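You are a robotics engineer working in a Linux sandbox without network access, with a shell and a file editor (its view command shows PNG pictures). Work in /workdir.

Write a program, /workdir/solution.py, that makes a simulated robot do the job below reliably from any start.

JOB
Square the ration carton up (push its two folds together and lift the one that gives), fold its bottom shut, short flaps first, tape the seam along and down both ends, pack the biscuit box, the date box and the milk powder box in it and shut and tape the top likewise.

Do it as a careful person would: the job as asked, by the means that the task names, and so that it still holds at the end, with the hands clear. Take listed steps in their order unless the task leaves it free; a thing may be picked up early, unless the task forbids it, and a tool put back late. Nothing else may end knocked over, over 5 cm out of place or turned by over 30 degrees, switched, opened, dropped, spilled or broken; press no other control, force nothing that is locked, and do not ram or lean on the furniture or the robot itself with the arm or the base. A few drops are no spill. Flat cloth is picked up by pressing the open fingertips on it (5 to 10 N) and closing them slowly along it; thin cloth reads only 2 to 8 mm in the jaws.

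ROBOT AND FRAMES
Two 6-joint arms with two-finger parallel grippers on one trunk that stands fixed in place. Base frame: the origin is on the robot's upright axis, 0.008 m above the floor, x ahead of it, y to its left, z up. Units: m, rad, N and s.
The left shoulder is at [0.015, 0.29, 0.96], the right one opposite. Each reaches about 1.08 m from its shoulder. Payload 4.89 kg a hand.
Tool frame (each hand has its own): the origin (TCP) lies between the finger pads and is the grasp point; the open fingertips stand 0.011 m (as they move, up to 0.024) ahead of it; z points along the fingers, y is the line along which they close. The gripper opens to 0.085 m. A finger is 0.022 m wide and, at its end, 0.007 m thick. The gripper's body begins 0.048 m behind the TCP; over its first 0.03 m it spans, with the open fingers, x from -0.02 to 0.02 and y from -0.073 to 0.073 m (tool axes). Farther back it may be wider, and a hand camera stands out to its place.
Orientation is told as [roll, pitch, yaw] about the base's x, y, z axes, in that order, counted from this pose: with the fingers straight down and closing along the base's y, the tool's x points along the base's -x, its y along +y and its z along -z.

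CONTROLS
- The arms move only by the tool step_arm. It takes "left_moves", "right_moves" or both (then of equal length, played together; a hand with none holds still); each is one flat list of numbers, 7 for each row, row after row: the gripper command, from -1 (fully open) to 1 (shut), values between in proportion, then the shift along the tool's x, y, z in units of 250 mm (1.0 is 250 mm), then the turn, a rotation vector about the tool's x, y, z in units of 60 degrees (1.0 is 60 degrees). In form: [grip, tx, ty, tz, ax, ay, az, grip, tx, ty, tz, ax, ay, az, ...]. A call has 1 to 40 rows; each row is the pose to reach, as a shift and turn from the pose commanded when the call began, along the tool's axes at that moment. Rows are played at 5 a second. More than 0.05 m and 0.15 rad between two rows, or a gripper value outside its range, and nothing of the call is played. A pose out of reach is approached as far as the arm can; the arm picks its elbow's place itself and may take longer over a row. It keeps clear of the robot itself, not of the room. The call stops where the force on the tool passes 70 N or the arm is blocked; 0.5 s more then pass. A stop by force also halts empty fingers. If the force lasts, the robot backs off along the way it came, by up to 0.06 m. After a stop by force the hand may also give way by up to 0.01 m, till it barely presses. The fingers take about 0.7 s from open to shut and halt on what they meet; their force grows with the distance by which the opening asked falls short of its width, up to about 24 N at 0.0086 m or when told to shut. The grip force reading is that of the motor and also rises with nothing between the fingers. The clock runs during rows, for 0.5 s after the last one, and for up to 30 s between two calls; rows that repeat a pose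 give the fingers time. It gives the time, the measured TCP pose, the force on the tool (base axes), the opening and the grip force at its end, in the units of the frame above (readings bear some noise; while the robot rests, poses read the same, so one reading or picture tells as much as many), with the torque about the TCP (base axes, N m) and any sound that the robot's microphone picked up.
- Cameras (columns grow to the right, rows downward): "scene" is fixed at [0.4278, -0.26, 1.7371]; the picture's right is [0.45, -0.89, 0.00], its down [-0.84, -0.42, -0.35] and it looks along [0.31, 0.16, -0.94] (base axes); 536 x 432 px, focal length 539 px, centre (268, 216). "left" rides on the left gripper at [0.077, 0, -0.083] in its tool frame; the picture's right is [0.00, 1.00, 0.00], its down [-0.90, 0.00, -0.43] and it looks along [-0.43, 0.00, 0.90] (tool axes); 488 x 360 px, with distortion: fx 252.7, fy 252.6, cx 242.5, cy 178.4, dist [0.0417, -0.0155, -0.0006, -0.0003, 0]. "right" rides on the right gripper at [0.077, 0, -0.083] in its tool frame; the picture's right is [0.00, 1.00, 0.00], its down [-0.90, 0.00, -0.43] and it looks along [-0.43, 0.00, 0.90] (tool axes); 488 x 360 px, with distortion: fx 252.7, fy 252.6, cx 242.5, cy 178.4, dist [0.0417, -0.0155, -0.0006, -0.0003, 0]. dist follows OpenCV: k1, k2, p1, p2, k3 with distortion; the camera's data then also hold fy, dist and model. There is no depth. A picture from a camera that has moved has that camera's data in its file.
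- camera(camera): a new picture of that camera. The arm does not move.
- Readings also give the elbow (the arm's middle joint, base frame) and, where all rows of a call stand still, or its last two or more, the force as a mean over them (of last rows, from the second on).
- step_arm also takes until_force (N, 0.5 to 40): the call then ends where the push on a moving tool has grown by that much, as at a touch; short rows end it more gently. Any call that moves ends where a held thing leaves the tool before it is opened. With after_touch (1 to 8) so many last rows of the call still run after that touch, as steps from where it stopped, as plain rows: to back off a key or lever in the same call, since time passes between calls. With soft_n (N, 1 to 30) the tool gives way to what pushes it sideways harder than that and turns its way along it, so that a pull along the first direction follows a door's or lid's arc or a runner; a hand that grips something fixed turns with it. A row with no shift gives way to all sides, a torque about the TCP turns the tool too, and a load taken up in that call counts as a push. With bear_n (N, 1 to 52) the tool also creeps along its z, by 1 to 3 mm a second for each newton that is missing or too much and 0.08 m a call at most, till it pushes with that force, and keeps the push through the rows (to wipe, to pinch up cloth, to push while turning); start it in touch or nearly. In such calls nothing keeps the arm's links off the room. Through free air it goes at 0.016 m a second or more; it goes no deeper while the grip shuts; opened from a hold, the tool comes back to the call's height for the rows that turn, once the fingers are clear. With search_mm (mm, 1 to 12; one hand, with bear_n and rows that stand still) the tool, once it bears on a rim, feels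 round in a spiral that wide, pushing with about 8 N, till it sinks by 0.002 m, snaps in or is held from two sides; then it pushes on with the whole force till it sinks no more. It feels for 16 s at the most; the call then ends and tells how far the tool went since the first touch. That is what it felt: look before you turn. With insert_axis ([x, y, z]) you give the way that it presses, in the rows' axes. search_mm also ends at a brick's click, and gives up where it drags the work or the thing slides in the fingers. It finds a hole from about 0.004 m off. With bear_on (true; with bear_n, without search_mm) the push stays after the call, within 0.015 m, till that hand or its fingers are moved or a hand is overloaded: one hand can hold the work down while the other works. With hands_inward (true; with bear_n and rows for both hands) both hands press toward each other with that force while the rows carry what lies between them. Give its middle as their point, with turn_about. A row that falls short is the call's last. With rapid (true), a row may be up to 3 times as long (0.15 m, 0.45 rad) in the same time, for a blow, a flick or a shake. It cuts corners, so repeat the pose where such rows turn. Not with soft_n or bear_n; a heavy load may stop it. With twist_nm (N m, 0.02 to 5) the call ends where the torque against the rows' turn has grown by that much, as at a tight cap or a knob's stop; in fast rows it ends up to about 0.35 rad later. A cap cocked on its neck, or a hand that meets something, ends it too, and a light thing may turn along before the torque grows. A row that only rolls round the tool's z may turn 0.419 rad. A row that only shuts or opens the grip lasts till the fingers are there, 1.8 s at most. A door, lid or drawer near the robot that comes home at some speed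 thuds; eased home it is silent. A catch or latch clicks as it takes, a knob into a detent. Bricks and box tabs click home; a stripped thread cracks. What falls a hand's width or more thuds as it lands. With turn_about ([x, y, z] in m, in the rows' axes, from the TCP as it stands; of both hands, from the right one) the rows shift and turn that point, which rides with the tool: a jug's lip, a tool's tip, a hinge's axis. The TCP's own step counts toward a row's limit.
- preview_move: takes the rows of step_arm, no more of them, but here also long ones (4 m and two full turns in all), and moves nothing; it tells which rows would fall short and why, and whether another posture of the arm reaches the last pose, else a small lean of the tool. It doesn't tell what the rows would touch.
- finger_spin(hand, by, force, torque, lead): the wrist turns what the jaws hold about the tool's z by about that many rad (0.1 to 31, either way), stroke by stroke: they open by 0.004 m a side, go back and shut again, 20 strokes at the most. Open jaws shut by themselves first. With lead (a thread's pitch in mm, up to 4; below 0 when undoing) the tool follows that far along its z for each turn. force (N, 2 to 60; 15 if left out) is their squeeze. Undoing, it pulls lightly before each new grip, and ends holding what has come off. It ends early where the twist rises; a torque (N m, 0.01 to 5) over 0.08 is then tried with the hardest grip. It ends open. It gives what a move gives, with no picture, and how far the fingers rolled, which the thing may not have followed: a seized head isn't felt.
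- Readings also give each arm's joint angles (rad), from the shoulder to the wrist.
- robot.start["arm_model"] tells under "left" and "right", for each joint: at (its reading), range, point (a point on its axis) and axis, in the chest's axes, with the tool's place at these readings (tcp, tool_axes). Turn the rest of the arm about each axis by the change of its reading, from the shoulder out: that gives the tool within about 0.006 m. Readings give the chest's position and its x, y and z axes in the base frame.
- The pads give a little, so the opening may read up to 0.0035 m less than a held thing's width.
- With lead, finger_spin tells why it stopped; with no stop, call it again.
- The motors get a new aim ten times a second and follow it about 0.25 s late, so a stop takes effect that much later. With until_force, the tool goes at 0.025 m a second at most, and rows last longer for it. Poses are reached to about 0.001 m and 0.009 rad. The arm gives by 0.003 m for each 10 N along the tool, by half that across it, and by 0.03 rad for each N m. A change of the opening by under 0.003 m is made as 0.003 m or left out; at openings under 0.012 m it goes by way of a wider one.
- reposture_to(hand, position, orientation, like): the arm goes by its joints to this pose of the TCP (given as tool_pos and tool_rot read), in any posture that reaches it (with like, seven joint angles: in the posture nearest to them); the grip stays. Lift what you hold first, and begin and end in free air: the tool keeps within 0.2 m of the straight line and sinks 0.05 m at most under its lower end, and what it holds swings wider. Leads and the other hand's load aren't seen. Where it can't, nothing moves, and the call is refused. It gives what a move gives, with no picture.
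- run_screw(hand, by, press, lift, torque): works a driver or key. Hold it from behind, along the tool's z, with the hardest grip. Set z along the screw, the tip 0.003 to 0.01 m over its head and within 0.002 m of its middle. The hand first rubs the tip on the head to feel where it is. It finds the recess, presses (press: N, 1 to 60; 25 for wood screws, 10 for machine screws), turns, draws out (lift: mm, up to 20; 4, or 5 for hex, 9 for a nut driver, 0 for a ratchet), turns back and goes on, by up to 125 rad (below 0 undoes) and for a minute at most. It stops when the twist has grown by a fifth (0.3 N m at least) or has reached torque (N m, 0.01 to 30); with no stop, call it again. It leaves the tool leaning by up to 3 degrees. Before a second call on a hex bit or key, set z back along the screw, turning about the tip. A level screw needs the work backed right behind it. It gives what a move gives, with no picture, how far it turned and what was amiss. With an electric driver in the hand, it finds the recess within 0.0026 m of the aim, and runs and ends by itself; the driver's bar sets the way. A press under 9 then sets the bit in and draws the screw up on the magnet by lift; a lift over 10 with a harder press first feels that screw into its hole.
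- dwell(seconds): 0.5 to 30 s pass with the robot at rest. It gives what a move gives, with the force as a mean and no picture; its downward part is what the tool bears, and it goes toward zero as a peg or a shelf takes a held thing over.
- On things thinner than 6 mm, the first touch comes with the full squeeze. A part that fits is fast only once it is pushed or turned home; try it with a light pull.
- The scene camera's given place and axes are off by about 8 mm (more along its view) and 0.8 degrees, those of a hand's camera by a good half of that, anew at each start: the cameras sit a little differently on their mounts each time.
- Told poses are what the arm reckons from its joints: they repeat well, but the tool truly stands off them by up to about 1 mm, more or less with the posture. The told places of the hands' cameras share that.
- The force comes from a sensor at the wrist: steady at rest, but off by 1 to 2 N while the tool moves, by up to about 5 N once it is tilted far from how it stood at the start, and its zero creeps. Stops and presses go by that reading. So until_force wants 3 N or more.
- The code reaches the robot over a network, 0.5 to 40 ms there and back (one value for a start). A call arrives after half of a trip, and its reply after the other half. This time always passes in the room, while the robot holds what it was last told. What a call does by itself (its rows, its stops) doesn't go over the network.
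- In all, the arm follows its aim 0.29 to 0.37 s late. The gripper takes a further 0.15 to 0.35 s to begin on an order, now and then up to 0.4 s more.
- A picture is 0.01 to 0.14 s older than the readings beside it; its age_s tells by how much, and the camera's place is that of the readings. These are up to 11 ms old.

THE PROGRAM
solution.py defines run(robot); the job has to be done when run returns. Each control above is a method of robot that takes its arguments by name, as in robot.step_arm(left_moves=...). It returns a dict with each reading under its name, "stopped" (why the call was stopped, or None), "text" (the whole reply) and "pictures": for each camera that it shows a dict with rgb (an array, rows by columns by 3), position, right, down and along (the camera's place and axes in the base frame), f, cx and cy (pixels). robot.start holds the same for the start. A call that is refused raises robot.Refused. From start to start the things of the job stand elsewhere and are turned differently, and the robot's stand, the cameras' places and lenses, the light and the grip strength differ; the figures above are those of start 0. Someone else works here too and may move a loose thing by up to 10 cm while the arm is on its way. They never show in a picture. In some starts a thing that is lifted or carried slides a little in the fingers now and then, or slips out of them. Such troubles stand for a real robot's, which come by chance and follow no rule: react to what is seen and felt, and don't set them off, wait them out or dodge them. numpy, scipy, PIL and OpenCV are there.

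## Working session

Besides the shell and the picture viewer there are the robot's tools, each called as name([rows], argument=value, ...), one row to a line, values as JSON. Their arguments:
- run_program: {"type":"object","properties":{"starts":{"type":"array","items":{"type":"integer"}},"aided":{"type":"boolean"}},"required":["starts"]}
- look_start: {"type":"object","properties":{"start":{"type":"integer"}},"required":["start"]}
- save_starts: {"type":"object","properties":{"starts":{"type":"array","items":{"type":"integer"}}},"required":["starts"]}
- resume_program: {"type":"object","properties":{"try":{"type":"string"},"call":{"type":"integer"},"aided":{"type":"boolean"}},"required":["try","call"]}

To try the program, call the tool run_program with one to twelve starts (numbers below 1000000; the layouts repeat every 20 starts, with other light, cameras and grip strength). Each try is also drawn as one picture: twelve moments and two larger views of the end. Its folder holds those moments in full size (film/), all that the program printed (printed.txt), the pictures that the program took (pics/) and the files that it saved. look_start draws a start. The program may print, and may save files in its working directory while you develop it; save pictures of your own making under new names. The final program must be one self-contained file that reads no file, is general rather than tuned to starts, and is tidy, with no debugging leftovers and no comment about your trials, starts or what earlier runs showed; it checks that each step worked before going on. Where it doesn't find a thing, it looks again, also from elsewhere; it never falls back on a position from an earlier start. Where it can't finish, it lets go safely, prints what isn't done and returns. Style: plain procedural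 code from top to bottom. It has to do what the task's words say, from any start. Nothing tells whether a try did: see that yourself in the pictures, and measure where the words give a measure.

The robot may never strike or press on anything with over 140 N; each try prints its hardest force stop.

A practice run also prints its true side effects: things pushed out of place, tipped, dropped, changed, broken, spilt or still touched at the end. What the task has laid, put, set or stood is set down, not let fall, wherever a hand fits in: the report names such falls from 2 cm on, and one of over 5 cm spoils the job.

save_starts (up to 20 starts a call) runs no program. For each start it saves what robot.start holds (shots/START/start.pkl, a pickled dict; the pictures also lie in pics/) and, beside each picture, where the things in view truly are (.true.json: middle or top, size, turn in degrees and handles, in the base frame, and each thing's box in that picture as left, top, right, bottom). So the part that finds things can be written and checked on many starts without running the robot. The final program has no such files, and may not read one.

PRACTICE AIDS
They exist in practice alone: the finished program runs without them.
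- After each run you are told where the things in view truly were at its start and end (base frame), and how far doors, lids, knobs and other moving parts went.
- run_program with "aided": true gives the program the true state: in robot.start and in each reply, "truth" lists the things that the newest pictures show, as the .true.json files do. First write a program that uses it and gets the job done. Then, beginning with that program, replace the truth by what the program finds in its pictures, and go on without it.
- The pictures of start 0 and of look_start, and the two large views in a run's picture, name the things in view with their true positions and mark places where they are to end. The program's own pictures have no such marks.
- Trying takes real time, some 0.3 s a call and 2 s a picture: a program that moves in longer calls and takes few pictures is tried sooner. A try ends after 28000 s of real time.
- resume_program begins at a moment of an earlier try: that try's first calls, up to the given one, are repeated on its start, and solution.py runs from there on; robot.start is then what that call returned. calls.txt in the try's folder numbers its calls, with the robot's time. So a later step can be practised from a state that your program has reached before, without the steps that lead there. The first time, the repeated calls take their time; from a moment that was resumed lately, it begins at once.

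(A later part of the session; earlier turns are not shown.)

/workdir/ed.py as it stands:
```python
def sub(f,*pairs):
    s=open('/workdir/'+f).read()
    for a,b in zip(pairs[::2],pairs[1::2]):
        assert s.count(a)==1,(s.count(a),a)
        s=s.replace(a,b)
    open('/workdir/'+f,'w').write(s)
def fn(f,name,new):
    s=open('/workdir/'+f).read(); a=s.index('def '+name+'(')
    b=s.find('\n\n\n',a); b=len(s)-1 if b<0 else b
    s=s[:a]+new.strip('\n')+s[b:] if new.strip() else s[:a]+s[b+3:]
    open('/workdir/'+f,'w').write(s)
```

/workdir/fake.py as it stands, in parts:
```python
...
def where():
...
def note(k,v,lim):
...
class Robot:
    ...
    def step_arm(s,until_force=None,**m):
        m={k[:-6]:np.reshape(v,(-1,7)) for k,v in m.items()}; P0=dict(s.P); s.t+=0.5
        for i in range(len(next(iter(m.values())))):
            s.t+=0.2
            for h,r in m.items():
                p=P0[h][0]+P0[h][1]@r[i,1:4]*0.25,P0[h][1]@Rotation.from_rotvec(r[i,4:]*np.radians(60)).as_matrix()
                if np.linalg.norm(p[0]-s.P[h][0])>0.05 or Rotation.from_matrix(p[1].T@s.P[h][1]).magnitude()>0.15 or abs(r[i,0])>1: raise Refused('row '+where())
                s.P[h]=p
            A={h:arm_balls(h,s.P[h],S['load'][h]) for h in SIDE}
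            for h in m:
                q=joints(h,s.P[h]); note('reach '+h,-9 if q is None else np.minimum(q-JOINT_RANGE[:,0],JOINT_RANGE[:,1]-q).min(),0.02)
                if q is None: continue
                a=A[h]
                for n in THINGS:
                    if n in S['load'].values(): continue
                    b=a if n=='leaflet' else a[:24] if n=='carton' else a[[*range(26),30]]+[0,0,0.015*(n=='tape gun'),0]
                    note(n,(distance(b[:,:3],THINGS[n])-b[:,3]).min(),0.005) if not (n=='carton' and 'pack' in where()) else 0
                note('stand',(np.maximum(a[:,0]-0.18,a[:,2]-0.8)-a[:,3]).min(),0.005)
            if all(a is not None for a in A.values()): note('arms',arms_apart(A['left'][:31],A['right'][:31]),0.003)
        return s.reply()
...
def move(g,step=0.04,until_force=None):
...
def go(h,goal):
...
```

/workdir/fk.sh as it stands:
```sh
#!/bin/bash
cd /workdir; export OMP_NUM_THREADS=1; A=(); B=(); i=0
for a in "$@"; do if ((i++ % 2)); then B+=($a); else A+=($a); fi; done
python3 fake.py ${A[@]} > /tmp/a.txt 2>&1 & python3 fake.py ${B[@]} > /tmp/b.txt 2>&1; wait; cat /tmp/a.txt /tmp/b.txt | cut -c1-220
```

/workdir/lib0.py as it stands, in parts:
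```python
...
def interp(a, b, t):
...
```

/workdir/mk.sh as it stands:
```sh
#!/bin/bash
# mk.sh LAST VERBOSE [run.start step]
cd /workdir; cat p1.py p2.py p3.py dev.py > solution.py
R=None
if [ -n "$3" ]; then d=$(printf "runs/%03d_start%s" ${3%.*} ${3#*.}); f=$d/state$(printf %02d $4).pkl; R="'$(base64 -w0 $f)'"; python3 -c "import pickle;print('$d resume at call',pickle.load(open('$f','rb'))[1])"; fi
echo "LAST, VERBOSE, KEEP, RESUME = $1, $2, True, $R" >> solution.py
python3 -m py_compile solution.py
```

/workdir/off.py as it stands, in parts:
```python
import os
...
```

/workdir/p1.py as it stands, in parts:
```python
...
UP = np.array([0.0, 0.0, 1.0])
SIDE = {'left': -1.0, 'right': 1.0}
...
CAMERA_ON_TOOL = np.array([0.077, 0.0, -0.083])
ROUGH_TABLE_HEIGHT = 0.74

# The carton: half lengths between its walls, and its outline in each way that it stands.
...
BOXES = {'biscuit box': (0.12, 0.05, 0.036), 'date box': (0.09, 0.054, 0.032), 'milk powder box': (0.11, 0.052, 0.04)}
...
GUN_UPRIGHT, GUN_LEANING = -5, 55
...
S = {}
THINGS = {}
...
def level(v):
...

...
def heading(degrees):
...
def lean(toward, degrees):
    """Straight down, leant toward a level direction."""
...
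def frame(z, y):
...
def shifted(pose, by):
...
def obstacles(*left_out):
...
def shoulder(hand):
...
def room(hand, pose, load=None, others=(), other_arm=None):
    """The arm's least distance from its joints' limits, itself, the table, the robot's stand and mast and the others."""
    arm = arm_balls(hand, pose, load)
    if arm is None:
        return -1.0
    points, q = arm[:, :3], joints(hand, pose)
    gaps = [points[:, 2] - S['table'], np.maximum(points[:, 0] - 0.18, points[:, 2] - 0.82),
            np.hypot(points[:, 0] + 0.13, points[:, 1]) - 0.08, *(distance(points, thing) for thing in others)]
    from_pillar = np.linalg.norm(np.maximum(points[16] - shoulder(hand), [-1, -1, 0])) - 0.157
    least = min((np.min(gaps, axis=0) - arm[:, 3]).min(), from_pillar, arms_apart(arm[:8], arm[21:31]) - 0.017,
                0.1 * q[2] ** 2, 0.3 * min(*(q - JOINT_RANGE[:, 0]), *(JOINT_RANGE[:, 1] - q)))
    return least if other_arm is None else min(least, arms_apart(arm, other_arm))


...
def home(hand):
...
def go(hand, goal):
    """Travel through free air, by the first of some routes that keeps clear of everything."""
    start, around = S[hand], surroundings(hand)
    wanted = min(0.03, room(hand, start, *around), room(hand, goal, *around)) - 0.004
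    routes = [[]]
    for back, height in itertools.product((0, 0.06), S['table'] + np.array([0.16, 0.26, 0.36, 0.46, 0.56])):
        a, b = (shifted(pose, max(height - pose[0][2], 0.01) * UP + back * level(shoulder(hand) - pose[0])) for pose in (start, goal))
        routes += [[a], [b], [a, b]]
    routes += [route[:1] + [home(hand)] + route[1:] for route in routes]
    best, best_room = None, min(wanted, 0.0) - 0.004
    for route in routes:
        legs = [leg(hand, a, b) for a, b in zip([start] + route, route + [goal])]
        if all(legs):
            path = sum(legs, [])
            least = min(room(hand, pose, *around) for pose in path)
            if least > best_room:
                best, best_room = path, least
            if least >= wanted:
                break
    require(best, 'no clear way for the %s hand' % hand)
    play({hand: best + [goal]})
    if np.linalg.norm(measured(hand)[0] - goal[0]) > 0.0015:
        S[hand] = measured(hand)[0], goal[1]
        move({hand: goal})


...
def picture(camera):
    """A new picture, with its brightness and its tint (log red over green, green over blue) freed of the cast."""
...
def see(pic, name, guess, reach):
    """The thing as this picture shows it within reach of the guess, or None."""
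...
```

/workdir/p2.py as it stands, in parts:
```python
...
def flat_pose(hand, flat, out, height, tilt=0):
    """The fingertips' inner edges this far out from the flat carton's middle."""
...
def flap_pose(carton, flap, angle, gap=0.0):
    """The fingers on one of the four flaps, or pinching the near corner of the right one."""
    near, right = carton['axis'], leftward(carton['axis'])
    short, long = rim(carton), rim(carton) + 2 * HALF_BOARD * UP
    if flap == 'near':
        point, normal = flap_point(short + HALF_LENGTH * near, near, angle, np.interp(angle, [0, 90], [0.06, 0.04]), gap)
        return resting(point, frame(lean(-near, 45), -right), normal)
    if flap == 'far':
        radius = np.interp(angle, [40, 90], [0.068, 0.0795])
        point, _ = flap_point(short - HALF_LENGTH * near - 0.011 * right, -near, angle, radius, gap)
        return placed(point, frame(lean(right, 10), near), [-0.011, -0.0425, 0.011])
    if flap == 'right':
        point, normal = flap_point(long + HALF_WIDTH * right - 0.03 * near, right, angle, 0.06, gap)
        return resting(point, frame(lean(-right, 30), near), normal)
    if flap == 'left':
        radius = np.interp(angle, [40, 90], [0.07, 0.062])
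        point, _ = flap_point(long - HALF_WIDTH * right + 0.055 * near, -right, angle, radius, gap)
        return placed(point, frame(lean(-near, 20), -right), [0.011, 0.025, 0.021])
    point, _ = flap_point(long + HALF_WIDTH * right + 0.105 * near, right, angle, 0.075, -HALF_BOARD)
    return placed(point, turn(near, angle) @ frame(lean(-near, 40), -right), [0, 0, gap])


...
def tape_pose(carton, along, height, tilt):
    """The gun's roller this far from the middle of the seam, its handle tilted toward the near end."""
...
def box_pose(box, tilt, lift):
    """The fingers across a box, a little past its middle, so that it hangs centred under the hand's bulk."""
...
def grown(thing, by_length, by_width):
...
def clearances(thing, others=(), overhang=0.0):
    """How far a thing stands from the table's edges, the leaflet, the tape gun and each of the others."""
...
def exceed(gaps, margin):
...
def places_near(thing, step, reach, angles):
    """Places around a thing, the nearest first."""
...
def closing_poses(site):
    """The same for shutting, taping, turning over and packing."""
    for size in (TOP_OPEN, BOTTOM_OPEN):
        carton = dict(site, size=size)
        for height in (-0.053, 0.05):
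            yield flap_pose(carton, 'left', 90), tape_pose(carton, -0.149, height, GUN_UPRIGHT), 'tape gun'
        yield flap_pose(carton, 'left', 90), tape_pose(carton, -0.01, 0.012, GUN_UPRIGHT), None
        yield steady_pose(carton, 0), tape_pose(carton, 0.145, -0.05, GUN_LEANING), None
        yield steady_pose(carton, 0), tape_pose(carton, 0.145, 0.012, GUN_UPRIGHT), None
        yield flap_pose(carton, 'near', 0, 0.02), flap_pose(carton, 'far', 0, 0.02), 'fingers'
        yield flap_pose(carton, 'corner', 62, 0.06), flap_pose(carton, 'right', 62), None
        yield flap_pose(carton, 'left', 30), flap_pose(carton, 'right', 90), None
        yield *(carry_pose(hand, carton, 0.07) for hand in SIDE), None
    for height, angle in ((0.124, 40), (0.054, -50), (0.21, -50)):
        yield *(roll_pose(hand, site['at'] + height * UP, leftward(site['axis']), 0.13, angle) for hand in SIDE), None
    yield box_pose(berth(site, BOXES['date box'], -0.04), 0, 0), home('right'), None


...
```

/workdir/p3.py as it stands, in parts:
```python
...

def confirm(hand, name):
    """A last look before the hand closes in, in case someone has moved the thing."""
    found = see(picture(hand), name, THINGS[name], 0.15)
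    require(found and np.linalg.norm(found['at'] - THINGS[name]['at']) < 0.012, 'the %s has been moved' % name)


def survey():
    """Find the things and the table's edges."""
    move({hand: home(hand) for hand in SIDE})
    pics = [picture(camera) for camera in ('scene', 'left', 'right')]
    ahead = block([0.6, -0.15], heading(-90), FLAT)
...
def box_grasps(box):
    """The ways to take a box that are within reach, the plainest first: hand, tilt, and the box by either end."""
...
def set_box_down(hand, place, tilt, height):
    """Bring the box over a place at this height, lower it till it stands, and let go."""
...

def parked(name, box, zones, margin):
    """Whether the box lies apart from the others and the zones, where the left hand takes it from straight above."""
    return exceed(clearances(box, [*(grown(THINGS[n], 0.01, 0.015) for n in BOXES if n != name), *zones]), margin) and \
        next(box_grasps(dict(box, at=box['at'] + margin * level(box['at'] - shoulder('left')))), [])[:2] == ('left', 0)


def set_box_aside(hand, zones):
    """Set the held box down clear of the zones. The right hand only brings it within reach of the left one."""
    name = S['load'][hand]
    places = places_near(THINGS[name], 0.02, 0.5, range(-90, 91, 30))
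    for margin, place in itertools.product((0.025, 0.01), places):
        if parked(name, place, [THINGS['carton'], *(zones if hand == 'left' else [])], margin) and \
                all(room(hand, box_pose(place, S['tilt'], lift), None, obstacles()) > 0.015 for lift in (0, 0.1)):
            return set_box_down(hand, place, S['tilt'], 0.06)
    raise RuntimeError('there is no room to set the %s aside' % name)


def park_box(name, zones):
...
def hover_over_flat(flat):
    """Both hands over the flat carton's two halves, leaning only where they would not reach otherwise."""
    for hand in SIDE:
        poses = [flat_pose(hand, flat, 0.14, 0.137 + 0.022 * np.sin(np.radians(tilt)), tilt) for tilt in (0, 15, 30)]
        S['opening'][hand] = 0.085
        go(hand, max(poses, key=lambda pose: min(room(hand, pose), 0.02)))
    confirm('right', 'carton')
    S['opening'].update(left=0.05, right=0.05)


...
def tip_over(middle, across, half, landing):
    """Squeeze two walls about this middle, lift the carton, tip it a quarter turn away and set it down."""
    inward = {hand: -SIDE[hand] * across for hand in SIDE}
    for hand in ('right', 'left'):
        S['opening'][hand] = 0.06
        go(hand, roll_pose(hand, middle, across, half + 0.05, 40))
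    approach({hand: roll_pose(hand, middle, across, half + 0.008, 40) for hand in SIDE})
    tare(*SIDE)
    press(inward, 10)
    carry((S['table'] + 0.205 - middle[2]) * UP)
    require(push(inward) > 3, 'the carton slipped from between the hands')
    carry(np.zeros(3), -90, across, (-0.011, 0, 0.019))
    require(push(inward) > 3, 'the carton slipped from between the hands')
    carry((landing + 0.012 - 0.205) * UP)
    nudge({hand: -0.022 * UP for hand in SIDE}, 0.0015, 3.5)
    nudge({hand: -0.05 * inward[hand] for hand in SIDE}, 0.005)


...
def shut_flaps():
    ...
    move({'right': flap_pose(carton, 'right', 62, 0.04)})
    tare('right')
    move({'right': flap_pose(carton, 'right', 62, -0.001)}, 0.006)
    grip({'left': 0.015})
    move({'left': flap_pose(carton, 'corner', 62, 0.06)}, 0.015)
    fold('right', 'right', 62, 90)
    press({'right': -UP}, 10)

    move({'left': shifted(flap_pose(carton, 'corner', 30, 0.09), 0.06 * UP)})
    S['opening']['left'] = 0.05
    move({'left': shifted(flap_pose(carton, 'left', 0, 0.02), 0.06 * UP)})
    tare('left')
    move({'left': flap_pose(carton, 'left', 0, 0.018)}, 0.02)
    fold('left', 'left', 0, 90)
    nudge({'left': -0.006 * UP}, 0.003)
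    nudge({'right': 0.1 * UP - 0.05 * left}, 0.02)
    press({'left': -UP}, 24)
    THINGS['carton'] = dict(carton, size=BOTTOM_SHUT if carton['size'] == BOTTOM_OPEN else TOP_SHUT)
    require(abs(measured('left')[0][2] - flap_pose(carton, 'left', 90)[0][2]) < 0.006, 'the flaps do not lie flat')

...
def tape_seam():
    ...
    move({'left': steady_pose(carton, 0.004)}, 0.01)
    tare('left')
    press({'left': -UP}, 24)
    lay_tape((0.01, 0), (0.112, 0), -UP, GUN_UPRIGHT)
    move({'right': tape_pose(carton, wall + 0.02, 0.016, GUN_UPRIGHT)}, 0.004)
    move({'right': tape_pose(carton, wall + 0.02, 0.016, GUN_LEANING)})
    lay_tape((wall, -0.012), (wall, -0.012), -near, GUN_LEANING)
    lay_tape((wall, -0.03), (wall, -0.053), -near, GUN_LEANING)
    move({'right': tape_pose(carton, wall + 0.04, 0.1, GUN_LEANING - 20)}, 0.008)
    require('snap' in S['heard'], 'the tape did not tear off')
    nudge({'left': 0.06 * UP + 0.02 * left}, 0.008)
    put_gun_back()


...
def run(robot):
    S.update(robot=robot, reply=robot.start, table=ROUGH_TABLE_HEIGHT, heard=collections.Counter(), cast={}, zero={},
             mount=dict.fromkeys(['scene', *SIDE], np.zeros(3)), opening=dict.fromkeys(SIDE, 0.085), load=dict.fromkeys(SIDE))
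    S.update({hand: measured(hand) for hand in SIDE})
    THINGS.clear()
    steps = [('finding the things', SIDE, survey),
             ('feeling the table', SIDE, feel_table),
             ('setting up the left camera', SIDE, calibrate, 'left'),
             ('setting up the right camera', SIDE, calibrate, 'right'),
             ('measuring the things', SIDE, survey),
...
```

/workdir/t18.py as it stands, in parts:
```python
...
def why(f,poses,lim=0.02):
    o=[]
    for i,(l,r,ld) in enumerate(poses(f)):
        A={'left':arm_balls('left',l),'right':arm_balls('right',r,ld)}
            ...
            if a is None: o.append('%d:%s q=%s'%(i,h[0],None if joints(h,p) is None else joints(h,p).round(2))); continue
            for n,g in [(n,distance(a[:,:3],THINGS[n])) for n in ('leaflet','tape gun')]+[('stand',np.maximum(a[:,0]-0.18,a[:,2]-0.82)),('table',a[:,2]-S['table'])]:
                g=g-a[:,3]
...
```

View /workdir/v/a.png

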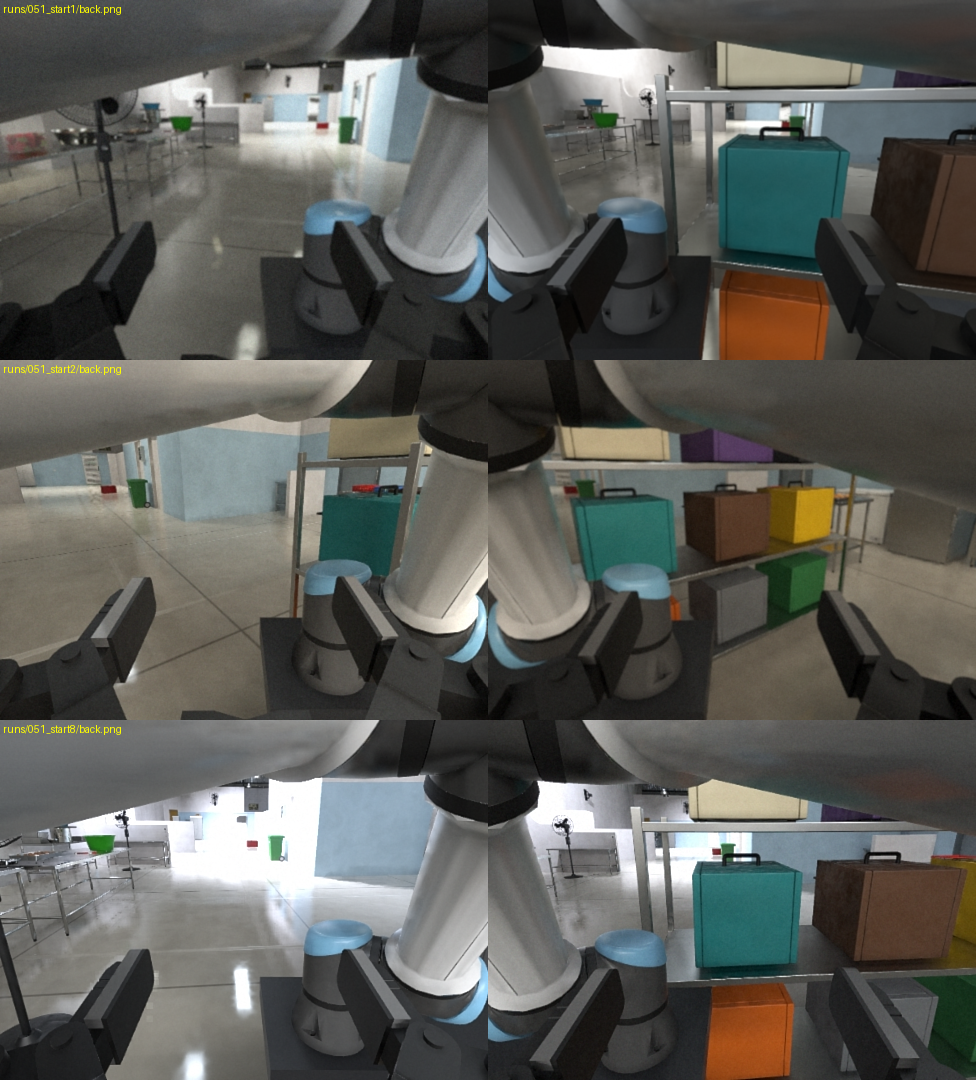

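```bash
cd /workdir && cat > e.py <<'EOF'
from ed import *
sub('fake.py',"                note('stand',","                note('back '+h+where().split(':')[0],(a[:,0]-a[:,3]).min(),-0.16)\n                note('stand',","a[:,2]-0.8)","a[:,2]-0.82)")
sub('p2.py',"frame(lean(-near, 45), -right), normal)","frame(lean(-near, np.interp(angle, [0, 70], [15, 45])), -right), normal)")
EOF
python3 e.py; ./fk.sh 1 8 13 4 | cut -c1-120
```

```text
1 {'s': '[ 0.54 -0.29] -100 m0.022', 'gun': (44, 0), 'c': '[0.53 0.01] 160 m0.026', 'parks': 3} t=867 cpu=10 
      back leftcalibrate (-0.168, 'calibrate:862/go:372') 
      back rightcalibrate (-0.172, 'calibrate:853/look_at:803/go:372') 
      back lefttip_carton (-0.163, 'tip_carton:1136/go:372') 
      back leftshut_flaps (-0.199, 'shut_flaps:1216') 
      back righttape_seam (-0.281, 'tape_seam:1281/put_gun_back:1005/go:372') 
      stand (0.002, 'tape_seam:1281/put_gun_back:1006')
13 {'s': '[0.46 0.05] -104 m0.018', 'gun': (48, 0), 'c': '[ 0.44 -0.02] 138 m0.006', 'parks': 3} t=868 cpu=18 
      back lefttip_carton (-0.242, 'tip_carton:1136/go:372') 
      back leftshut_flaps (-0.264, 'shut_flaps:1216') 
      back rightshut_flaps (-0.168, 'shut_flaps:1223') 
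      back righttape_seam (-0.285, 'tape_seam:1281/put_gun_back:1005/go:372') 
      arms (0.0, 'tape_seam:1276/lay_tape:1235') 
      back righttip_carton (-0.199, 'tip_carton:1137/look_at:803/go:372')
8 {'s': '[ 0.61 -0.27] -87 m0.027', 'gun': (48, 0), 'c': '[0.53 0.01] 160 m0.022', 'parks': 3} t=856 cpu=7 
      back leftshut_flaps (-0.199, 'shut_flaps:1216') 
      leaflet (0.001, 'tape_seam:1281/put_gun_back:1006') 
      back righttape_seam (-0.226, 'tape_seam:1281/put_gun_back:1005/go:372')
4 {'s': '[ 0.51 -0.09] -84 m0.023', 'gun': (48, 4), 'c': '[ 0.52 -0.02] 142 m0.025', 'parks': 3} t=856 cpu=17 
      back lefttip_carton (-0.195, 'tip_carton:1136/go:372') 
      back leftshut_flaps (-0.191, 'shut_flaps:1216') 
      back righttape_seam (-0.261, 'tape_seam:1281/put_gun_back:1005/go:372')
```

```bash
cd /workdir && cat > e.py <<'EOF'
from ed import *
sub('p1.py',"gaps = [points[:, 2] - S['table'], np.maximum","gaps = [points[:, 2] - S['table'], points[:, 0] - REAR_LIMIT, np.maximum",
"ROUGH_TABLE_HEIGHT = 0.74","ROUGH_TABLE_HEIGHT = 0.74\nREAR_LIMIT = -0.21  # furniture may stand right behind the robot",
"""    for back, height in itertools.product((0, 0.06), S""","""    for back, height in itertools.product((0, 0.06, -0.08), S""")
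sub('p3.py',"""    move({'left': shifted(flap_pose(carton, 'corner', 30, 0.09), 0.06 * UP)})
    S['opening']['left'] = 0.05
    move({'left': shifted(flap_pose(carton, 'left', 0, 0.02), 0.06 * UP)})
""","""    beyond = shifted(flap_pose(carton, 'left', 0, 0.02), 0.04 * UP)
    move({'left': flap_pose(carton, 'corner', 30, 0.07)})
    move({'left': shifted(beyond, 0.08 * carton['axis'] - 0.08 * left)})
    S['opening']['left'] = 0.05
    move({'left': beyond})
""","move({'right': tape_pose(carton, wall + 0.04, 0.1, GUN_LEANING - 20)}, 0.008)","move({'right': tape_pose(carton, wall + 0.035, 0.06, GUN_LEANING - 35)}, 0.008)")
sub('p2.py',"""        yield flap_pose(carton, 'corner', 62, 0.06)""","""        yield flap_pose(carton, 'corner', 0, 0.06), flap_pose(carton, 'far', 90), None
        yield flap_pose(carton, 'corner', 62, 0.06)""")
sub('fake.py',".min(),-0.16)",".min(),-0.185)")
EOF
python3 e.py; ./fk.sh 1 8 13 4 5 15 | cut -c1-120
```

```text
1 {'s': '[ 0.54 -0.29] -100 m0.022', 'gun': (44, 0), 'c': '[0.53 0.01] 160 m0.026', 'parks': 3} t=870 cpu=13 
      back righttape_seam (-0.195, 'tape_seam:1285/put_gun_back:1007/go:373') 
      stand (0.002, 'tape_seam:1285/put_gun_back:1008')
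   go right [0.294 0.102 1.182] [ 0.369 -0.667  0.862] [ 1.09  -0.062  1.885  2.519  1.997 -0.04 ] [-1.555 -0.002  2.566
   !! no clear way for the right hand [('tape_seam', 1285), ('put_gun_back', 1007), ('go', 66), ('go', 372), ('require',
13 {'s': '[0.46 0.05] -104 m0.018', 'gun': (48, 0), 'c': '[ 0.44 -0.02] 138 m0.006', 'parks': 3} t=479 cpu=18 
      back lefttip_carton (-0.194, 'tip_carton:1138/go:373') 
      back leftshut_flaps (-0.22, 'shut_flaps:1197') 
      arms (0.0, 'tape_seam:1280/lay_tape:1239')
5 {'s': '[ 0.51 -0.14] -86 m0.026', 'gun': (40, 4), 'c': '[ 0.51 -0.  ] 156 m0.019', 'parks': 2} t=816 cpu=22 
      back lefttip_carton (-0.186, 'tip_carton:1138/go:373') 
      leaflet (0.001, 'tip_carton:1150/tip_over:1131')
8 {'s': '[ 0.61 -0.27] -87 m0.027', 'gun': (48, 0), 'c': '[0.53 0.01] 160 m0.022', 'parks': 3} t=858 cpu=8 
      leaflet (0.001, 'tape_seam:1285/put_gun_back:1008')
4 {'s': '[ 0.51 -0.09] -84 m0.023', 'gun': (48, 4), 'c': '[ 0.52 -0.02] 142 m0.025', 'parks': 3} t=855 cpu=20 
      back lefttip_carton (-0.195, 'tip_carton:1138/go:373') 
      back righttape_seam (-0.194, 'tape_seam:1285/put_gun_back:1007/go:373')
15 {'s': '[ 0.52 -0.18] -88 m0.024', 'gun': (48, 0), 'c': '[ 0.5  -0.01] 142 m0.023', 'parks': 3} t=856 cpu=14
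```

```bash
cd /workdir && cat > e.py <<'EOF'
from ed import *
sub('p1.py',"    routes += [route[:1] + [home(hand)] + route[1:] for route in routes]\n",
"""    detours = home(hand), shifted(home(hand), [0.15, 0.25 * SIDE[hand], 0])
    routes += [route[:1] + [detour] + route[1:] for detour in detours for route in routes]
""")
fn('p3.py','confirm','''
def confirm(hand, name):
    """A last look before the hand closes in, in case someone has moved the thing. A second look from above overrules it."""
    thing = THINGS[name]
    if np.linalg.norm(thing['at'] - S['doubted']) > 0.005:
        found = see(picture(hand), name, thing, 0.15)
        if not found or np.linalg.norm(found['at'] - thing['at']) > 0.006 + 0.09 * thing['size'][1]:
            S['doubted'] = thing['at']
            raise RuntimeError('the %s seems to have been moved' % name)
''')
fn('p3.py','parked','''
def parked(name, box, zones, margin):
    """Whether the box lies apart from the other things and the zones."""
    return exceed(clearances(box, [*(grown(THINGS[n], 0.01, 0.015) for n in BOXES if n != name), *zones]), margin)


def handy(box, margin):
    """Whether the left hand can take the box from straight above, as it must to pack it."""
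    farther = dict(box, at=box['at'] + margin * level(box['at'] - shoulder('left')))
    return next(box_grasps(farther), [])[:2] == ('left', 0)
''')
fn('p3.py','set_box_aside','''
def set_box_aside(hand, zones):
    """Set the held box down clear of the zones, and handy for packing if there is room for that."""
    name = S['load'][hand]
    places = places_near(THINGS[name], 0.02, 0.6, range(-90, 91, 30))
    for anywhere, margin, place in itertools.product((False, True), (0.025, 0.008), places):
        if parked(name, place, [THINGS['carton'], *zones], margin) and (anywhere or handy(place, margin)) and \\
                all(room(hand, box_pose(place, S['tilt'], lift), None, obstacles()) > 0.015 for lift in (0, 0.1)):
            return set_box_down(hand, place, S['tilt'], 0.06)
    raise RuntimeError('there is no room to set the %s aside' % name)
''')
sub('p3.py',"cast={}, zero={},","cast={}, zero={}, doubted=np.zeros(3),")
EOF
python3 e.py; cat keep.py; grep -E "site|see (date|milk|bisc)|PRINT" runs/050_start1/log.txt | awk '$1>28 && $1<125' | cut -c1-100
```

```text
# store the surveyed things of runs as v/thingsN.pkl
from off import *
for r in sys.argv[1:]:
    d=rundir(r); n=int(d.split('start')[1])%20
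    if os.path.exists(d+'/state01.pkl'):
        i,c,s,t=pickle.load(open(d+'/state01.pkl','rb')); pickle.dump((t,s['table top']),open(f'v/things{n}.pkl','wb'))
    else:
        from t15 import survey_pics
        p=survey_pics(r); pickle.dump((dict(THINGS),see_table(p)),open(f'v/things{n}.pkl','wb'))
  31 see biscuit box [0.394 0.056] -138 h0.036 fit 0.82 ERR [-2. -4.] mm 1.5 deg 
  35 see biscuit box [0.395 0.052] -138 h0.036 fit 0.82 ERR [-0.  1.] mm 1.5 deg 
  35 see date box [ 0.403 -0.079] -156 h0.032 fit 0.83 ERR [-1.  4.] mm 0.5 deg 
  35 see milk powder box [ 0.628 -0.036] -68 h0.040 fit 0.77 ERR [0. 4.] mm 3.5 deg 
  35 === step 5 choose_sites t=92
  41 site [ 0.548 -0.29 ] -102 off 0.161 margin 0.028 48 0
  41 site [0.53 0.01] 160 off 0.020 margin 0.026 48 0
  47 see milk powder box [ 0.624 -0.037] -72 h0.040 fit 0.83 ERR [-0.  0.] mm -0.5 deg 
  49 see milk powder box [ 0.624 -0.039] -72 h0.040 fit 0.83 ERR [ 2. -1.] mm -0.5 deg 
  61 see biscuit box [0.395 0.05 ] -140 h0.036 fit 0.83 ERR [1. 2.] mm -0.0 deg 
  63 see biscuit box [0.396 0.052] 40 h0.036 fit 0.84 ERR [ 1. -1.] mm 0.0 deg 
  76 see date box [ 0.401 -0.077] -157 h0.032 fit 0.84 ERR [0. 0.] mm 0.0 deg 
  78 see date box [ 0.402 -0.075] 23 h0.032 fit 0.84 ERR [2. 1.] mm 0.0 deg 
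  82 PRINT Trying again, since there is no room to set the date box aside [('park_box', 958), ('set_
  93 see date box [ 0.401 -0.078] 23 h0.032 fit 0.84 ERR [-1. -0.] mm 0.0 deg 
  95 see date box [ 0.403 -0.076] 23 h0.032 fit 0.83 ERR [1. 1.] mm -0.5 deg 
```

```bash
cd /workdir && sed -i 's/state01/state06/g' keep.py && python3 keep.py 50.1 50.2 50.3 50.4 50.6 50.8 44.7 44.11 44.13 && cat >> dev.py <<'EOF'
_run = run
def run(robot):
    _run(robot)
    if not BACK: return
    for h in SIDE: go(h, (np.array([0.42, -0.6 * SIDE[h], 1.15]), frame(lean(heading(180), 100), heading(90))))
    cv2.imwrite('back.png', np.hstack([picture(h)['rgb'][..., ::-1] for h in ('right', 'left')]))
BACK = True
EOF
./fk.sh 1 1:1 1:2 13 13:1 13:2 11 11:1 7 7:1 4 4:1 | cut -c1-120; ./mk.sh 99 1
```

```text
1 {'s': '[ 0.55 -0.29] -102 m0.028', 'gun': (44, 0), 'c': '[0.53 0.01] 160 m0.026', 'parks': 3} t=871 cpu=14 
      stand (0.002, 'tape_seam:1295/put_gun_back:1018')
1:2 {'s': '[ 0.53 -0.27] -100 m0.026', 'gun': (44, 0), 'c': '[0.53 0.01] 160 m0.026', 'parks': 3} t=867 cpu=14 
      stand (0.002, 'tape_seam:1295/put_gun_back:1018')
13:1 {'s': '[0.46 0.06] -101 m0.022', 'gun': (48, 0), 'c': '[ 0.45 -0.01] 140 m0.009', 'parks': 3} t=868 cpu=22 
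      back lefttip_carton (-0.197, 'tip_carton:1148/go:374') 
      back leftshut_flaps (-0.219, 'shut_flaps:1207')
   go left [0.42 0.45 1.2 ] [ 0.786 -0.116  0.902] [-0.463 -0.355  1.711  1.356  1.571 -0.463] [ 0.352  1.183  0.39   1.
   !! no clear way for the left hand [('square_up', 1096), ('push_folds_together', 1076), ('make_room', 1063), ('hover_o
11 {'s': '[ 0.71 -0.2 ] -93 m0.020', 'gun': (48, -8), 'c': '[ 0.68 -0.11] 170 m0.014', 'parks': 2} t=132 cpu=27
7 {'s': '[ 0.5  -0.14] -93 m0.028', 'gun': (20, 0), 'c': '[0.53 0.01] 160 m0.026', 'parks': 2} t=843 cpu=13 
      back lefttip_carton (-0.194, 'tip_carton:1148/go:374')
4 {'s': '[ 0.51 -0.13] -85 m0.024', 'gun': (48, 8), 'c': '[ 0.5  -0.01] 142 m0.023', 'parks': 3} t=851 cpu=21 
      back lefttip_carton (-0.188, 'tip_carton:1148/go:374')
1:1 {'s': '[ 0.53 -0.27] -101 m0.028', 'gun': (44, 0), 'c': '[0.53 0.01] 160 m0.026', 'parks': 3} t=862 cpu=13 
      stand (0.002, 'tape_seam:1295/put_gun_back:1018')
13 {'s': '[0.47 0.06] -102 m0.019', 'gun': (48, 0), 'c': '[ 0.45 -0.01] 140 m0.008', 'parks': 3} t=870 cpu=22 
      back lefttip_carton (-0.209, 'tip_carton:1148/go:374') 
      back leftshut_flaps (-0.219, 'shut_flaps:1207')
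13:2 {'s': '[0.46 0.01] -104 m0.021', 'gun': (48, 0), 'c': '[ 0.45 -0.01] 140 m0.009', 'parks': 3} t=865 cpu=21 
      back leftshut_flaps (-0.219, 'shut_flaps:1207')
11:1 {'s': '[ 0.72 -0.19] -92 m0.022', 'gun': (48, -8), 'c': '[ 0.68 -0.11] 170 m0.015', 'parks': 2} t=880 cpu=42
7:1 {'s': '[ 0.5  -0.14] -92 m0.028', 'gun': (24, -8), 'c': '[0.53 0.01] 160 m0.026', 'parks': 2} t=851 cpu=9 
      back lefttip_carton (-0.192, 'tip_carton:1148/go:374') 
      back righttape_seam (-0.185, 'tape_seam:1295/put_gun_back:1017/go:374')
4:1 {'s': '[ 0.52 -0.11] -84 m0.024', 'gun': (48, 8), 'c': '[ 0.51 -0.02] 142 m0.022', 'parks': 3} t=853 cpu=20 
      back lefttip_carton (-0.188, 'tip_carton:1148/go:374')
```

```bash
cd /workdir && cat > e.py <<'EOF'
from ed import *
sub('p3.py',"""    for hand in SIDE:
        poses = [flat_pose(hand, flat, 0.14""","""    for hand in ('right', 'left'):
        poses = [flat_pose(hand, flat, 0.14""")
EOF
python3 e.py; ./fk.sh 11 6 0 2 | cut -c1-220; ./mk.sh 99 1
```

```text
11 {'s': '[ 0.71 -0.2 ] -93 m0.020', 'gun': (48, -8), 'c': '[ 0.68 -0.11] 170 m0.014', 'parks': 2} t=856 cpu=29
0 {'s': '[ 0.69 -0.09] -78 m0.025', 'gun': (48, 0), 'c': '[0.53 0.01] 160 m0.026', 'parks': 3} t=872 cpu=9
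6 {'s': '[ 0.71 -0.16] -84 m0.024', 'gun': (48, 0), 'c': '[ 0.65 -0.07] 170 m0.026', 'parks': 2} t=879 cpu=7
2 {'s': '[ 0.69 -0.08] -79 m0.025', 'gun': (48, 0), 'c': '[0.55 0.03] 160 m0.026', 'parks': 3} t=881 cpu=7
```

run_program(starts=[9,10,12,13,14,15], aided=true)

```text
start 9: the program ran to its end; ended at 1548 s after 689 calls; force stops 0; side effects: none; picture: runs/052_start9/film.png
truly, at the start (base frame, m): biscuit box middle [0.488, 0.112, 0.754], turned 99.0 degrees; ration carton inside top [0.575, -0.124, 0.824], turned -102.0 degrees; date box middle [0.608, 0.091, 0.752], turned 45.0 degrees; milk powder box middle [0.774, 0.101, 0.756], turned 170.0 degrees; ration carton back top flap middle [0.674, -0.32, 0.747], turned to 0.0 degrees (shut 90.0, open 0.0); ration carton back wall middle [0.582, -0.3, 0.747], turned to 178.0 degrees (shut 90.0, open 0.0); ration carton front top flap middle [0.71, -0.154, 0.738], turned to 0.0 degrees (shut 90.0, open 0.0); ration carton left top flap middle [0.714, -0.119, 0.744], turned to 0.0 degrees (shut 90.0, open 0.0); leaflet middle [0.976, -0.177, 0.868], turned -86.0 degrees; red tape gun middle [0.806, -0.523, 0.765], turned 2.0 degrees; ration carton left wall middle [0.626, -0.1, 0.744], turned to 2.0 degrees (shut 90.0, open 0.0); ration carton back bottom flap middle [0.491, -0.28, 0.747], turned to 0.0 degrees (shut 90.0, open 0.0); ration carton front bottom flap middle [0.527, -0.114, 0.738], turned to 0.0 degrees (shut 90.0, open 0.0); ration carton left bottom flap middle [0.538, -0.08, 0.744], turned to 0.0 degrees (shut 90.0, open 0.0)
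truly, at the end (base frame, m): ration carton middle [0.541, -0.034, 0.788], turned 161.0 degrees
truly, parts that move: ration carton back top flap turns from 90 (shut) to 0 (open) degrees: 0 at the start, -0.1 to 90.3 on the way, 90.2 at the end; ration carton back wall turns from 90 (shut) to 0 (open) degrees: 178 at the start, 45 to 178 on the way, 90.6 at the end; ration carton front top flap turns from 90 (shut) to 0 (open) degrees: 0 at the start, -1.1 to 90.3 on the way, 90.2 at the end; ration carton left top flap turns from 90 (shut) to 0 (open) degrees: 0 at the start, -0.2 to 91.5 on the way, 90 at the end; ration carton left wall turns from 90 (shut) to 0 (open) degrees: 2 at the start, 2 to 135 on the way, 89.4 at the end; ration carton back bottom flap turns from 90 (shut) to 0 (open) degrees: 0 at the start, 0 to 90.3 on the way, 90 at the end; ration carton front bottom flap turns from 90 (shut) to 0 (open) degrees: 0 at the start, -0.6 to 90.3 on the way, 90 at the end; ration carton left bottom flap turns from 90 (shut) to 0 (open) degrees: 0 at the start, -1.3 to 93 on the way, 89.7 at the end
Trying again, since the tape gun slipped out of the fingers
Trying again, since the tape gun cannot be made out from above
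Trying again, since the tape gun cannot be made out from above
Trying again, since the tape gun cannot be made out from above
Stopped, since the tape gun cannot be made out from above. Not done: taping the top.

start 10: the program ran to its end; ended at 847 s after 390 calls; force stops 0; side effects: none; picture: runs/052_start10/film.png
truly, at the start (base frame, m): biscuit box middle [0.662, 0.04, 0.75], turned 70.0 degrees; ration carton inside top [0.504, -0.211, 0.82], turned -77.0 degrees; date box middle [0.682, 0.219, 0.748], turned 1.0 degrees; milk powder box middle [0.469, 0.075, 0.752], turned 15.0 degrees; ration carton back wall middle [0.586, -0.366, 0.743], turned to 178.0 degrees (shut 90.0, open 0.0); ration carton back top flap middle [0.677, -0.345, 0.743], turned to 0.0 degrees (shut 90.0, open 0.0); ration carton back bottom flap middle [0.494, -0.387, 0.743], turned to 0.0 degrees (shut 90.0, open 0.0); red tape gun middle [0.762, -0.577, 0.761], turned 39.0 degrees; ration carton front top flap middle [0.639, -0.18, 0.734], turned to 0.0 degrees (shut 90.0, open 0.0); ration carton front bottom flap middle [0.456, -0.222, 0.734], turned to 0.0 degrees (shut 90.0, open 0.0); ration carton left wall middle [0.54, -0.166, 0.741], turned to 2.0 degrees (shut 90.0, open 0.0); ration carton left top flap middle [0.627, -0.146, 0.741], turned to 0.0 degrees (shut 90.0, open 0.0); ration carton left bottom flap middle [0.452, -0.187, 0.741], turned to 0.0 degrees (shut 90.0, open 0.0)
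truly, at the end (base frame, m): ration carton middle [0.516, -0.041, 0.868], turned -20.0 degrees; biscuit box middle [0.803, 0.18, 0.75], turned 70.0 degrees; ration carton inside top [0.546, 0.04, 0.913], turned -20.0 degrees; date box middle [0.762, 0.318, 0.748], turned 0.0 degrees; milk powder box middle [0.47, 0.275, 0.752], turned 15.0 degrees
truly, parts that move: ration carton back wall turns from 90 (shut) to 0 (open) degrees: 178 at the start, 45 to 178 on the way, 89.8 at the end; ration carton back top flap turns from 90 (shut) to 0 (open) degrees: 0 at the start, 0 to 2.5 on the way, 1.7 at the end; ration carton back bottom flap turns from 90 (shut) to 0 (open) degrees: 0 at the start, 0 to 90.3 on the way, 90.3 at the end; ration carton front top flap turns from 90 (shut) to 0 (open) degrees: 0 at the start, -1.5 to 0.6 on the way, -0.5 at the end; ration carton front bottom flap turns from 90 (shut) to 0 (open) degrees: 0 at the start, 0 to 90.3 on the way, 90.2 at the end; ration carton left wall turns from 90 (shut) to 0 (open) degrees: 2 at the start, 2 to 135 on the way, 90.2 at the end; ration carton left top flap turns from 90 (shut) to 0 (open) degrees: 0 at the start, 0 to 0 on the way, -0 at the end; ration carton left bottom flap turns from 90 (shut) to 0 (open) degrees: 0 at the start, 0 to 92.9 on the way, 90 at the end
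Trying again, since the tape gun slipped out of the fingers
Trying again, since the tape gun seems to have been moved
Trying again, since the fingers met something on their way
Trying again, since the fingers met something on their way
Stopped, since the fingers met something on their way. Not done: taping the bottom, tipping the carton on its end, standing it upright, bringing it within reach, packing the biscuit box, packing the date box, packing the milk powder box, shutting the top, taping the top.

start 12: the program ran to its end; ended at 789 s after 325 calls; force stops 0; side effects: none; picture: runs/052_start12/film.png
truly, at the start (base frame, m): biscuit box middle [0.344, 0.083, 0.766], turned -77.0 degrees; ration carton inside top [0.491, -0.154, 0.837], turned -76.0 degrees; date box middle [0.46, 0.134, 0.764], turned 62.0 degrees; milk powder box middle [0.627, 0.077, 0.768], turned -85.0 degrees; ration carton back wall middle [0.574, -0.309, 0.76], turned to 178.0 degrees (shut 90.0, open 0.0); ration carton back top flap middle [0.665, -0.287, 0.76], turned to 0.0 degrees (shut 90.0, open 0.0); ration carton back bottom flap middle [0.483, -0.331, 0.76], turned to 0.0 degrees (shut 90.0, open 0.0); leaflet middle [0.847, -0.153, 0.881], turned -73.0 degrees; ration carton front top flap middle [0.625, -0.122, 0.75], turned to 0.0 degrees (shut 90.0, open 0.0); ration carton left wall middle [0.526, -0.11, 0.757], turned to 2.0 degrees (shut 90.0, open 0.0); ration carton front bottom flap middle [0.443, -0.166, 0.75], turned to 0.0 degrees (shut 90.0, open 0.0); ration carton left top flap middle [0.613, -0.088, 0.757], turned to 0.0 degrees (shut 90.0, open 0.0); ration carton left bottom flap middle [0.438, -0.131, 0.757], turned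 to 0.0 degrees (shut 90.0, open 0.0)
truly, at the end (base frame, m): ration carton middle [0.47, -0.085, 0.885], turned -20.0 degrees; biscuit box middle [0.284, 0.082, 0.766], turned -77.0 degrees; ration carton inside top [0.5, -0.004, 0.929], turned -20.0 degrees; date box middle [0.463, 0.224, 0.764], turned 61.0 degrees; milk powder box middle [0.726, 0.158, 0.768], turned -85.0 degrees; red tape gun middle [0.569, -0.691, 0.797], turned -15.0 degrees
truly, parts that move: ration carton back wall turns from 90 (shut) to 0 (open) degrees: 178 at the start, 45 to 178 on the way, 90.4 at the end; ration carton back top flap turns from 90 (shut) to 0 (open) degrees: 0 at the start, 0 to 3.6 on the way, 3 at the end; ration carton back bottom flap turns from 90 (shut) to 0 (open) degrees: 0 at the start, 0 to 90.3 on the way, 52.1 at the end; ration carton front top flap turns from 90 (shut) to 0 (open) degrees: 0 at the start, -2.2 to 1 on the way, 0.5 at the end; ration carton left wall turns from 90 (shut) to 0 (open) degrees: 2 at the start, 2 to 135 on the way, 89.7 at the end; ration carton front bottom flap turns from 90 (shut) to 0 (open) degrees: 0 at the start, 0 to 90.3 on the way, 52.1 at the end; ration carton left top flap turns from 90 (shut) to 0 (open) degrees: 0 at the start, 0 to 0 on the way, -0 at the end; ration carton left bottom flap turns from 90 (shut) to 0 (open) degrees: 0 at the start, -0.1 to 92.9 on the way, 87.6 at the end
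Trying again, since the fingers met something on their way
Trying again, since the tape gun slipped out of the fingers
Trying again, since the tape gun cannot be made out from above
Trying again, since the tape gun cannot be made out from above
Trying again, since the tape gun cannot be made out from above
Stopped, since the tape gun cannot be made out from above. Not done: taping the bottom, tipping the carton on its end, standing it upright, bringing it within reach, packing the biscuit box, packing the date box, packing the milk powder box, shutting the top, taping the top.

start 13: the program ran to its end; ended at 1452 s after 618 calls; force stops 0; side effects: none; picture: runs/052_start13/film.png
truly, at the start (base frame, m): ration carton middle [0.42, -0.162, 0.733], turned -102.0 degrees; biscuit box middle [0.428, 0.173, 0.75], turned -135.0 degrees; ration carton inside top [0.377, -0.152, 0.82], turned -102.0 degrees; date box middle [0.458, 0.03, 0.748], turned 146.0 degrees; milk powder box middle [0.609, 0.201, 0.752], turned 28.0 degrees; ration carton back top flap middle [0.476, -0.347, 0.743], turned to 0.0 degrees (shut 90.0, open 0.0); leaflet middle [0.72, -0.188, 0.864], turned -85.0 degrees; ration carton back wall middle [0.384, -0.328, 0.743], turned to 178.0 degrees (shut 90.0, open 0.0); ration carton front top flap middle [0.512, -0.181, 0.733], turned to 0.0 degrees (shut 90.0, open 0.0); ration carton left top flap middle [0.515, -0.146, 0.74], turned to 0.0 degrees (shut 90.0, open 0.0); ration carton left wall middle [0.427, -0.127, 0.74], turned to 2.0 degrees (shut 90.0, open 0.0); ration carton back bottom flap middle [0.293, -0.308, 0.743], turned to 0.0 degrees (shut 90.0, open 0.0); ration carton front bottom flap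 middle [0.328, -0.142, 0.733], turned to 0.0 degrees (shut 90.0, open 0.0); ration carton left bottom flap middle [0.34, -0.108, 0.74], turned to 0.0 degrees (shut 90.0, open 0.0); red tape gun middle [0.41, -0.661, 0.761], turned 21.0 degrees
truly, at the end (base frame, m): ration carton middle [0.392, -0.084, 0.784], turned 141.0 degrees; red tape gun middle [0.418, -0.655, 0.761], turned 23.0 degrees
truly, parts that move: ration carton back top flap turns from 90 (shut) to 0 (open) degrees: 0 at the start, 0 to 90.3 on the way, 90.2 at the end; ration carton back wall turns from 90 (shut) to 0 (open) degrees: 178 at the start, 45 to 178 on the way, 89.4 at the end; ration carton front top flap turns from 90 (shut) to 0 (open) degrees: 0 at the start, -1.9 to 90.3 on the way, 90.1 at the end; ration carton left top flap turns from 90 (shut) to 0 (open) degrees: 0 at the start, -0.2 to 92.1 on the way, 90 at the end; ration carton left wall turns from 90 (shut) to 0 (open) degrees: 2 at the start, 2 to 135 on the way, 90.6 at the end; ration carton back bottom flap turns from 90 (shut) to 0 (open) degrees: 0 at the start, 0 to 90.3 on the way, 90 at the end; ration carton front bottom flap turns from 90 (shut) to 0 (open) degrees: 0 at the start, 0 to 90.3 on the way, 90 at the end; ration carton left bottom flap turns from 90 (shut) to 0 (open) degrees: 0 at the start, -0.1 to 92.8 on the way, 89.7 at the end
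Trying again, since the date box seems to have been moved
Trying again, since the tape gun slipped out of the fingers
The carton is packed and taped.

start 14: the program ran to its end; ended at 1390 s after 638 calls; force stops 0; side effects: none; picture: runs/052_start14/film.png
truly, at the start (base frame, m): ration carton middle [0.514, -0.212, 0.752], turned -95.0 degrees; biscuit box middle [0.333, -0.128, 0.768], turned -91.0 degrees; ration carton inside top [0.469, -0.208, 0.838], turned -95.0 degrees; date box middle [0.556, 0.065, 0.766], turned 98.0 degrees; milk powder box middle [0.646, 0.112, 0.77], turned -75.0 degrees; ration carton back top flap middle [0.591, -0.39, 0.761], turned to 0.0 degrees (shut 90.0, open 0.0); ration carton back wall middle [0.498, -0.382, 0.761], turned to 178.0 degrees (shut 90.0, open 0.0); red tape gun middle [0.518, -0.589, 0.779], turned 7.0 degrees; ration carton back bottom flap middle [0.405, -0.373, 0.761], turned to 0.0 degrees (shut 90.0, open 0.0); leaflet middle [0.838, -0.322, 0.882], turned -98.0 degrees; ration carton front top flap middle [0.607, -0.221, 0.752], turned to 0.0 degrees (shut 90.0, open 0.0); ration carton left wall middle [0.517, -0.177, 0.758], turned to 2.0 degrees (shut 90.0, open 0.0); ration carton left top flap middle [0.606, -0.186, 0.758], turned to 0.0 degrees (shut 90.0, open 0.0); ration carton left bottom flap middle [0.427, -0.169, 0.758], turned to 0.0 degrees (shut 90.0, open 0.0); ration carton front bottom flap middle [0.42, -0.204, 0.752], turned to 0.0 degrees (shut 90.0, open 0.0)
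truly, at the end (base frame, m): ration carton middle [0.496, -0.076, 0.802], turned 158.0 degrees; red tape gun middle [0.52, -0.589, 0.779], turned 6.0 degrees
truly, parts that move: ration carton back top flap turns from 90 (shut) to 0 (open) degrees: 0 at the start, 0 to 90.3 on the way, 90.3 at the end; ration carton back wall turns from 90 (shut) to 0 (open) degrees: 178 at the start, 45 to 178 on the way, 92.2 at the end; ration carton back bottom flap turns from 90 (shut) to 0 (open) degrees: 0 at the start, 0 to 90.3 on the way, 90 at the end; ration carton front top flap turns from 90 (shut) to 0 (open) degrees: 0 at the start, -1.5 to 90.3 on the way, 90.2 at the end; ration carton left wall turns from 90 (shut) to 0 (open) degrees: 2 at the start, 2 to 135 on the way, 87.8 at the end; ration carton left top flap turns from 90 (shut) to 0 (open) degrees: 0 at the start, 0 to 92.2 on the way, 90 at the end; ration carton left bottom flap turns from 90 (shut) to 0 (open) degrees: 0 at the start, -0.5 to 92.9 on the way, 89.7 at the end; ration carton front bottom flap turns from 90 (shut) to 0 (open) degrees: 0 at the start, 0 to 90.3 on the way, 90 at the end
Trying again, since the date box slipped out of the fingers
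The carton is packed and taped.

start 15: the program ran to its end; ended at 1382 s after 617 calls; force stops 0; side effects: none; picture: runs/052_start15/film.png
truly, at the start (base frame, m): ration carton middle [0.506, -0.181, 0.74], turned -88.0 degrees; biscuit box middle [0.526, 0.068, 0.757], turned 23.0 degrees; ration carton inside top [0.461, -0.182, 0.827], turned -88.0 degrees; date box middle [0.464, 0.219, 0.755], turned -50.0 degrees; milk powder box middle [0.666, 0.105, 0.759], turned 178.0 degrees; ration carton back wall middle [0.512, -0.351, 0.75], turned to 178.0 degrees (shut 90.0, open 0.0); ration carton back top flap middle [0.605, -0.347, 0.75], turned to 0.0 degrees (shut 90.0, open 0.0); ration carton back bottom flap middle [0.418, -0.354, 0.75], turned to 0.0 degrees (shut 90.0, open 0.0); red tape gun middle [0.685, -0.51, 0.768], turned 16.0 degrees; ration carton front top flap middle [0.599, -0.177, 0.74], turned to 0.0 degrees (shut 90.0, open 0.0); ration carton left wall middle [0.504, -0.146, 0.747], turned to 2.0 degrees (shut 90.0, open 0.0); ration carton left top flap middle [0.594, -0.142, 0.747], turned to 0.0 degrees (shut 90.0, open 0.0); ration carton front bottom flap middle [0.412, -0.184, 0.74], turned to 0.0 degrees (shut 90.0, open 0.0); ration carton left bottom flap middle [0.414, -0.149, 0.747], turned to 0.0 degrees (shut 90.0, open 0.0); leaflet middle [0.82, -0.158, 0.871], turned -76.0 degrees
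truly, at the end (base frame, m): ration carton middle [0.455, -0.076, 0.791], turned 149.0 degrees
truly, parts that move: ration carton back wall turns from 90 (shut) to 0 (open) degrees: 178 at the start, 45 to 178 on the way, 89.4 at the end; ration carton back top flap turns from 90 (shut) to 0 (open) degrees: 0 at the start, 0 to 90.3 on the way, 90.2 at the end; ration carton back bottom flap turns from 90 (shut) to 0 (open) degrees: 0 at the start, 0 to 90.3 on the way, 90 at the end; ration carton front top flap turns from 90 (shut) to 0 (open) degrees: 0 at the start, -1.1 to 90.3 on the way, 90.2 at the end; ration carton left wall turns from 90 (shut) to 0 (open) degrees: 2 at the start, 2 to 135 on the way, 90.6 at the end; ration carton left top flap turns from 90 (shut) to 0 (open) degrees: 0 at the start, 0 to 91.8 on the way, 90 at the end; ration carton front bottom flap turns from 90 (shut) to 0 (open) degrees: 0 at the start, 0 to 90.3 on the way, 90 at the end; ration carton left bottom flap turns from 90 (shut) to 0 (open) degrees: 0 at the start, -0.3 to 92.9 on the way, 89.7 at the end
The carton is packed and taped.
```

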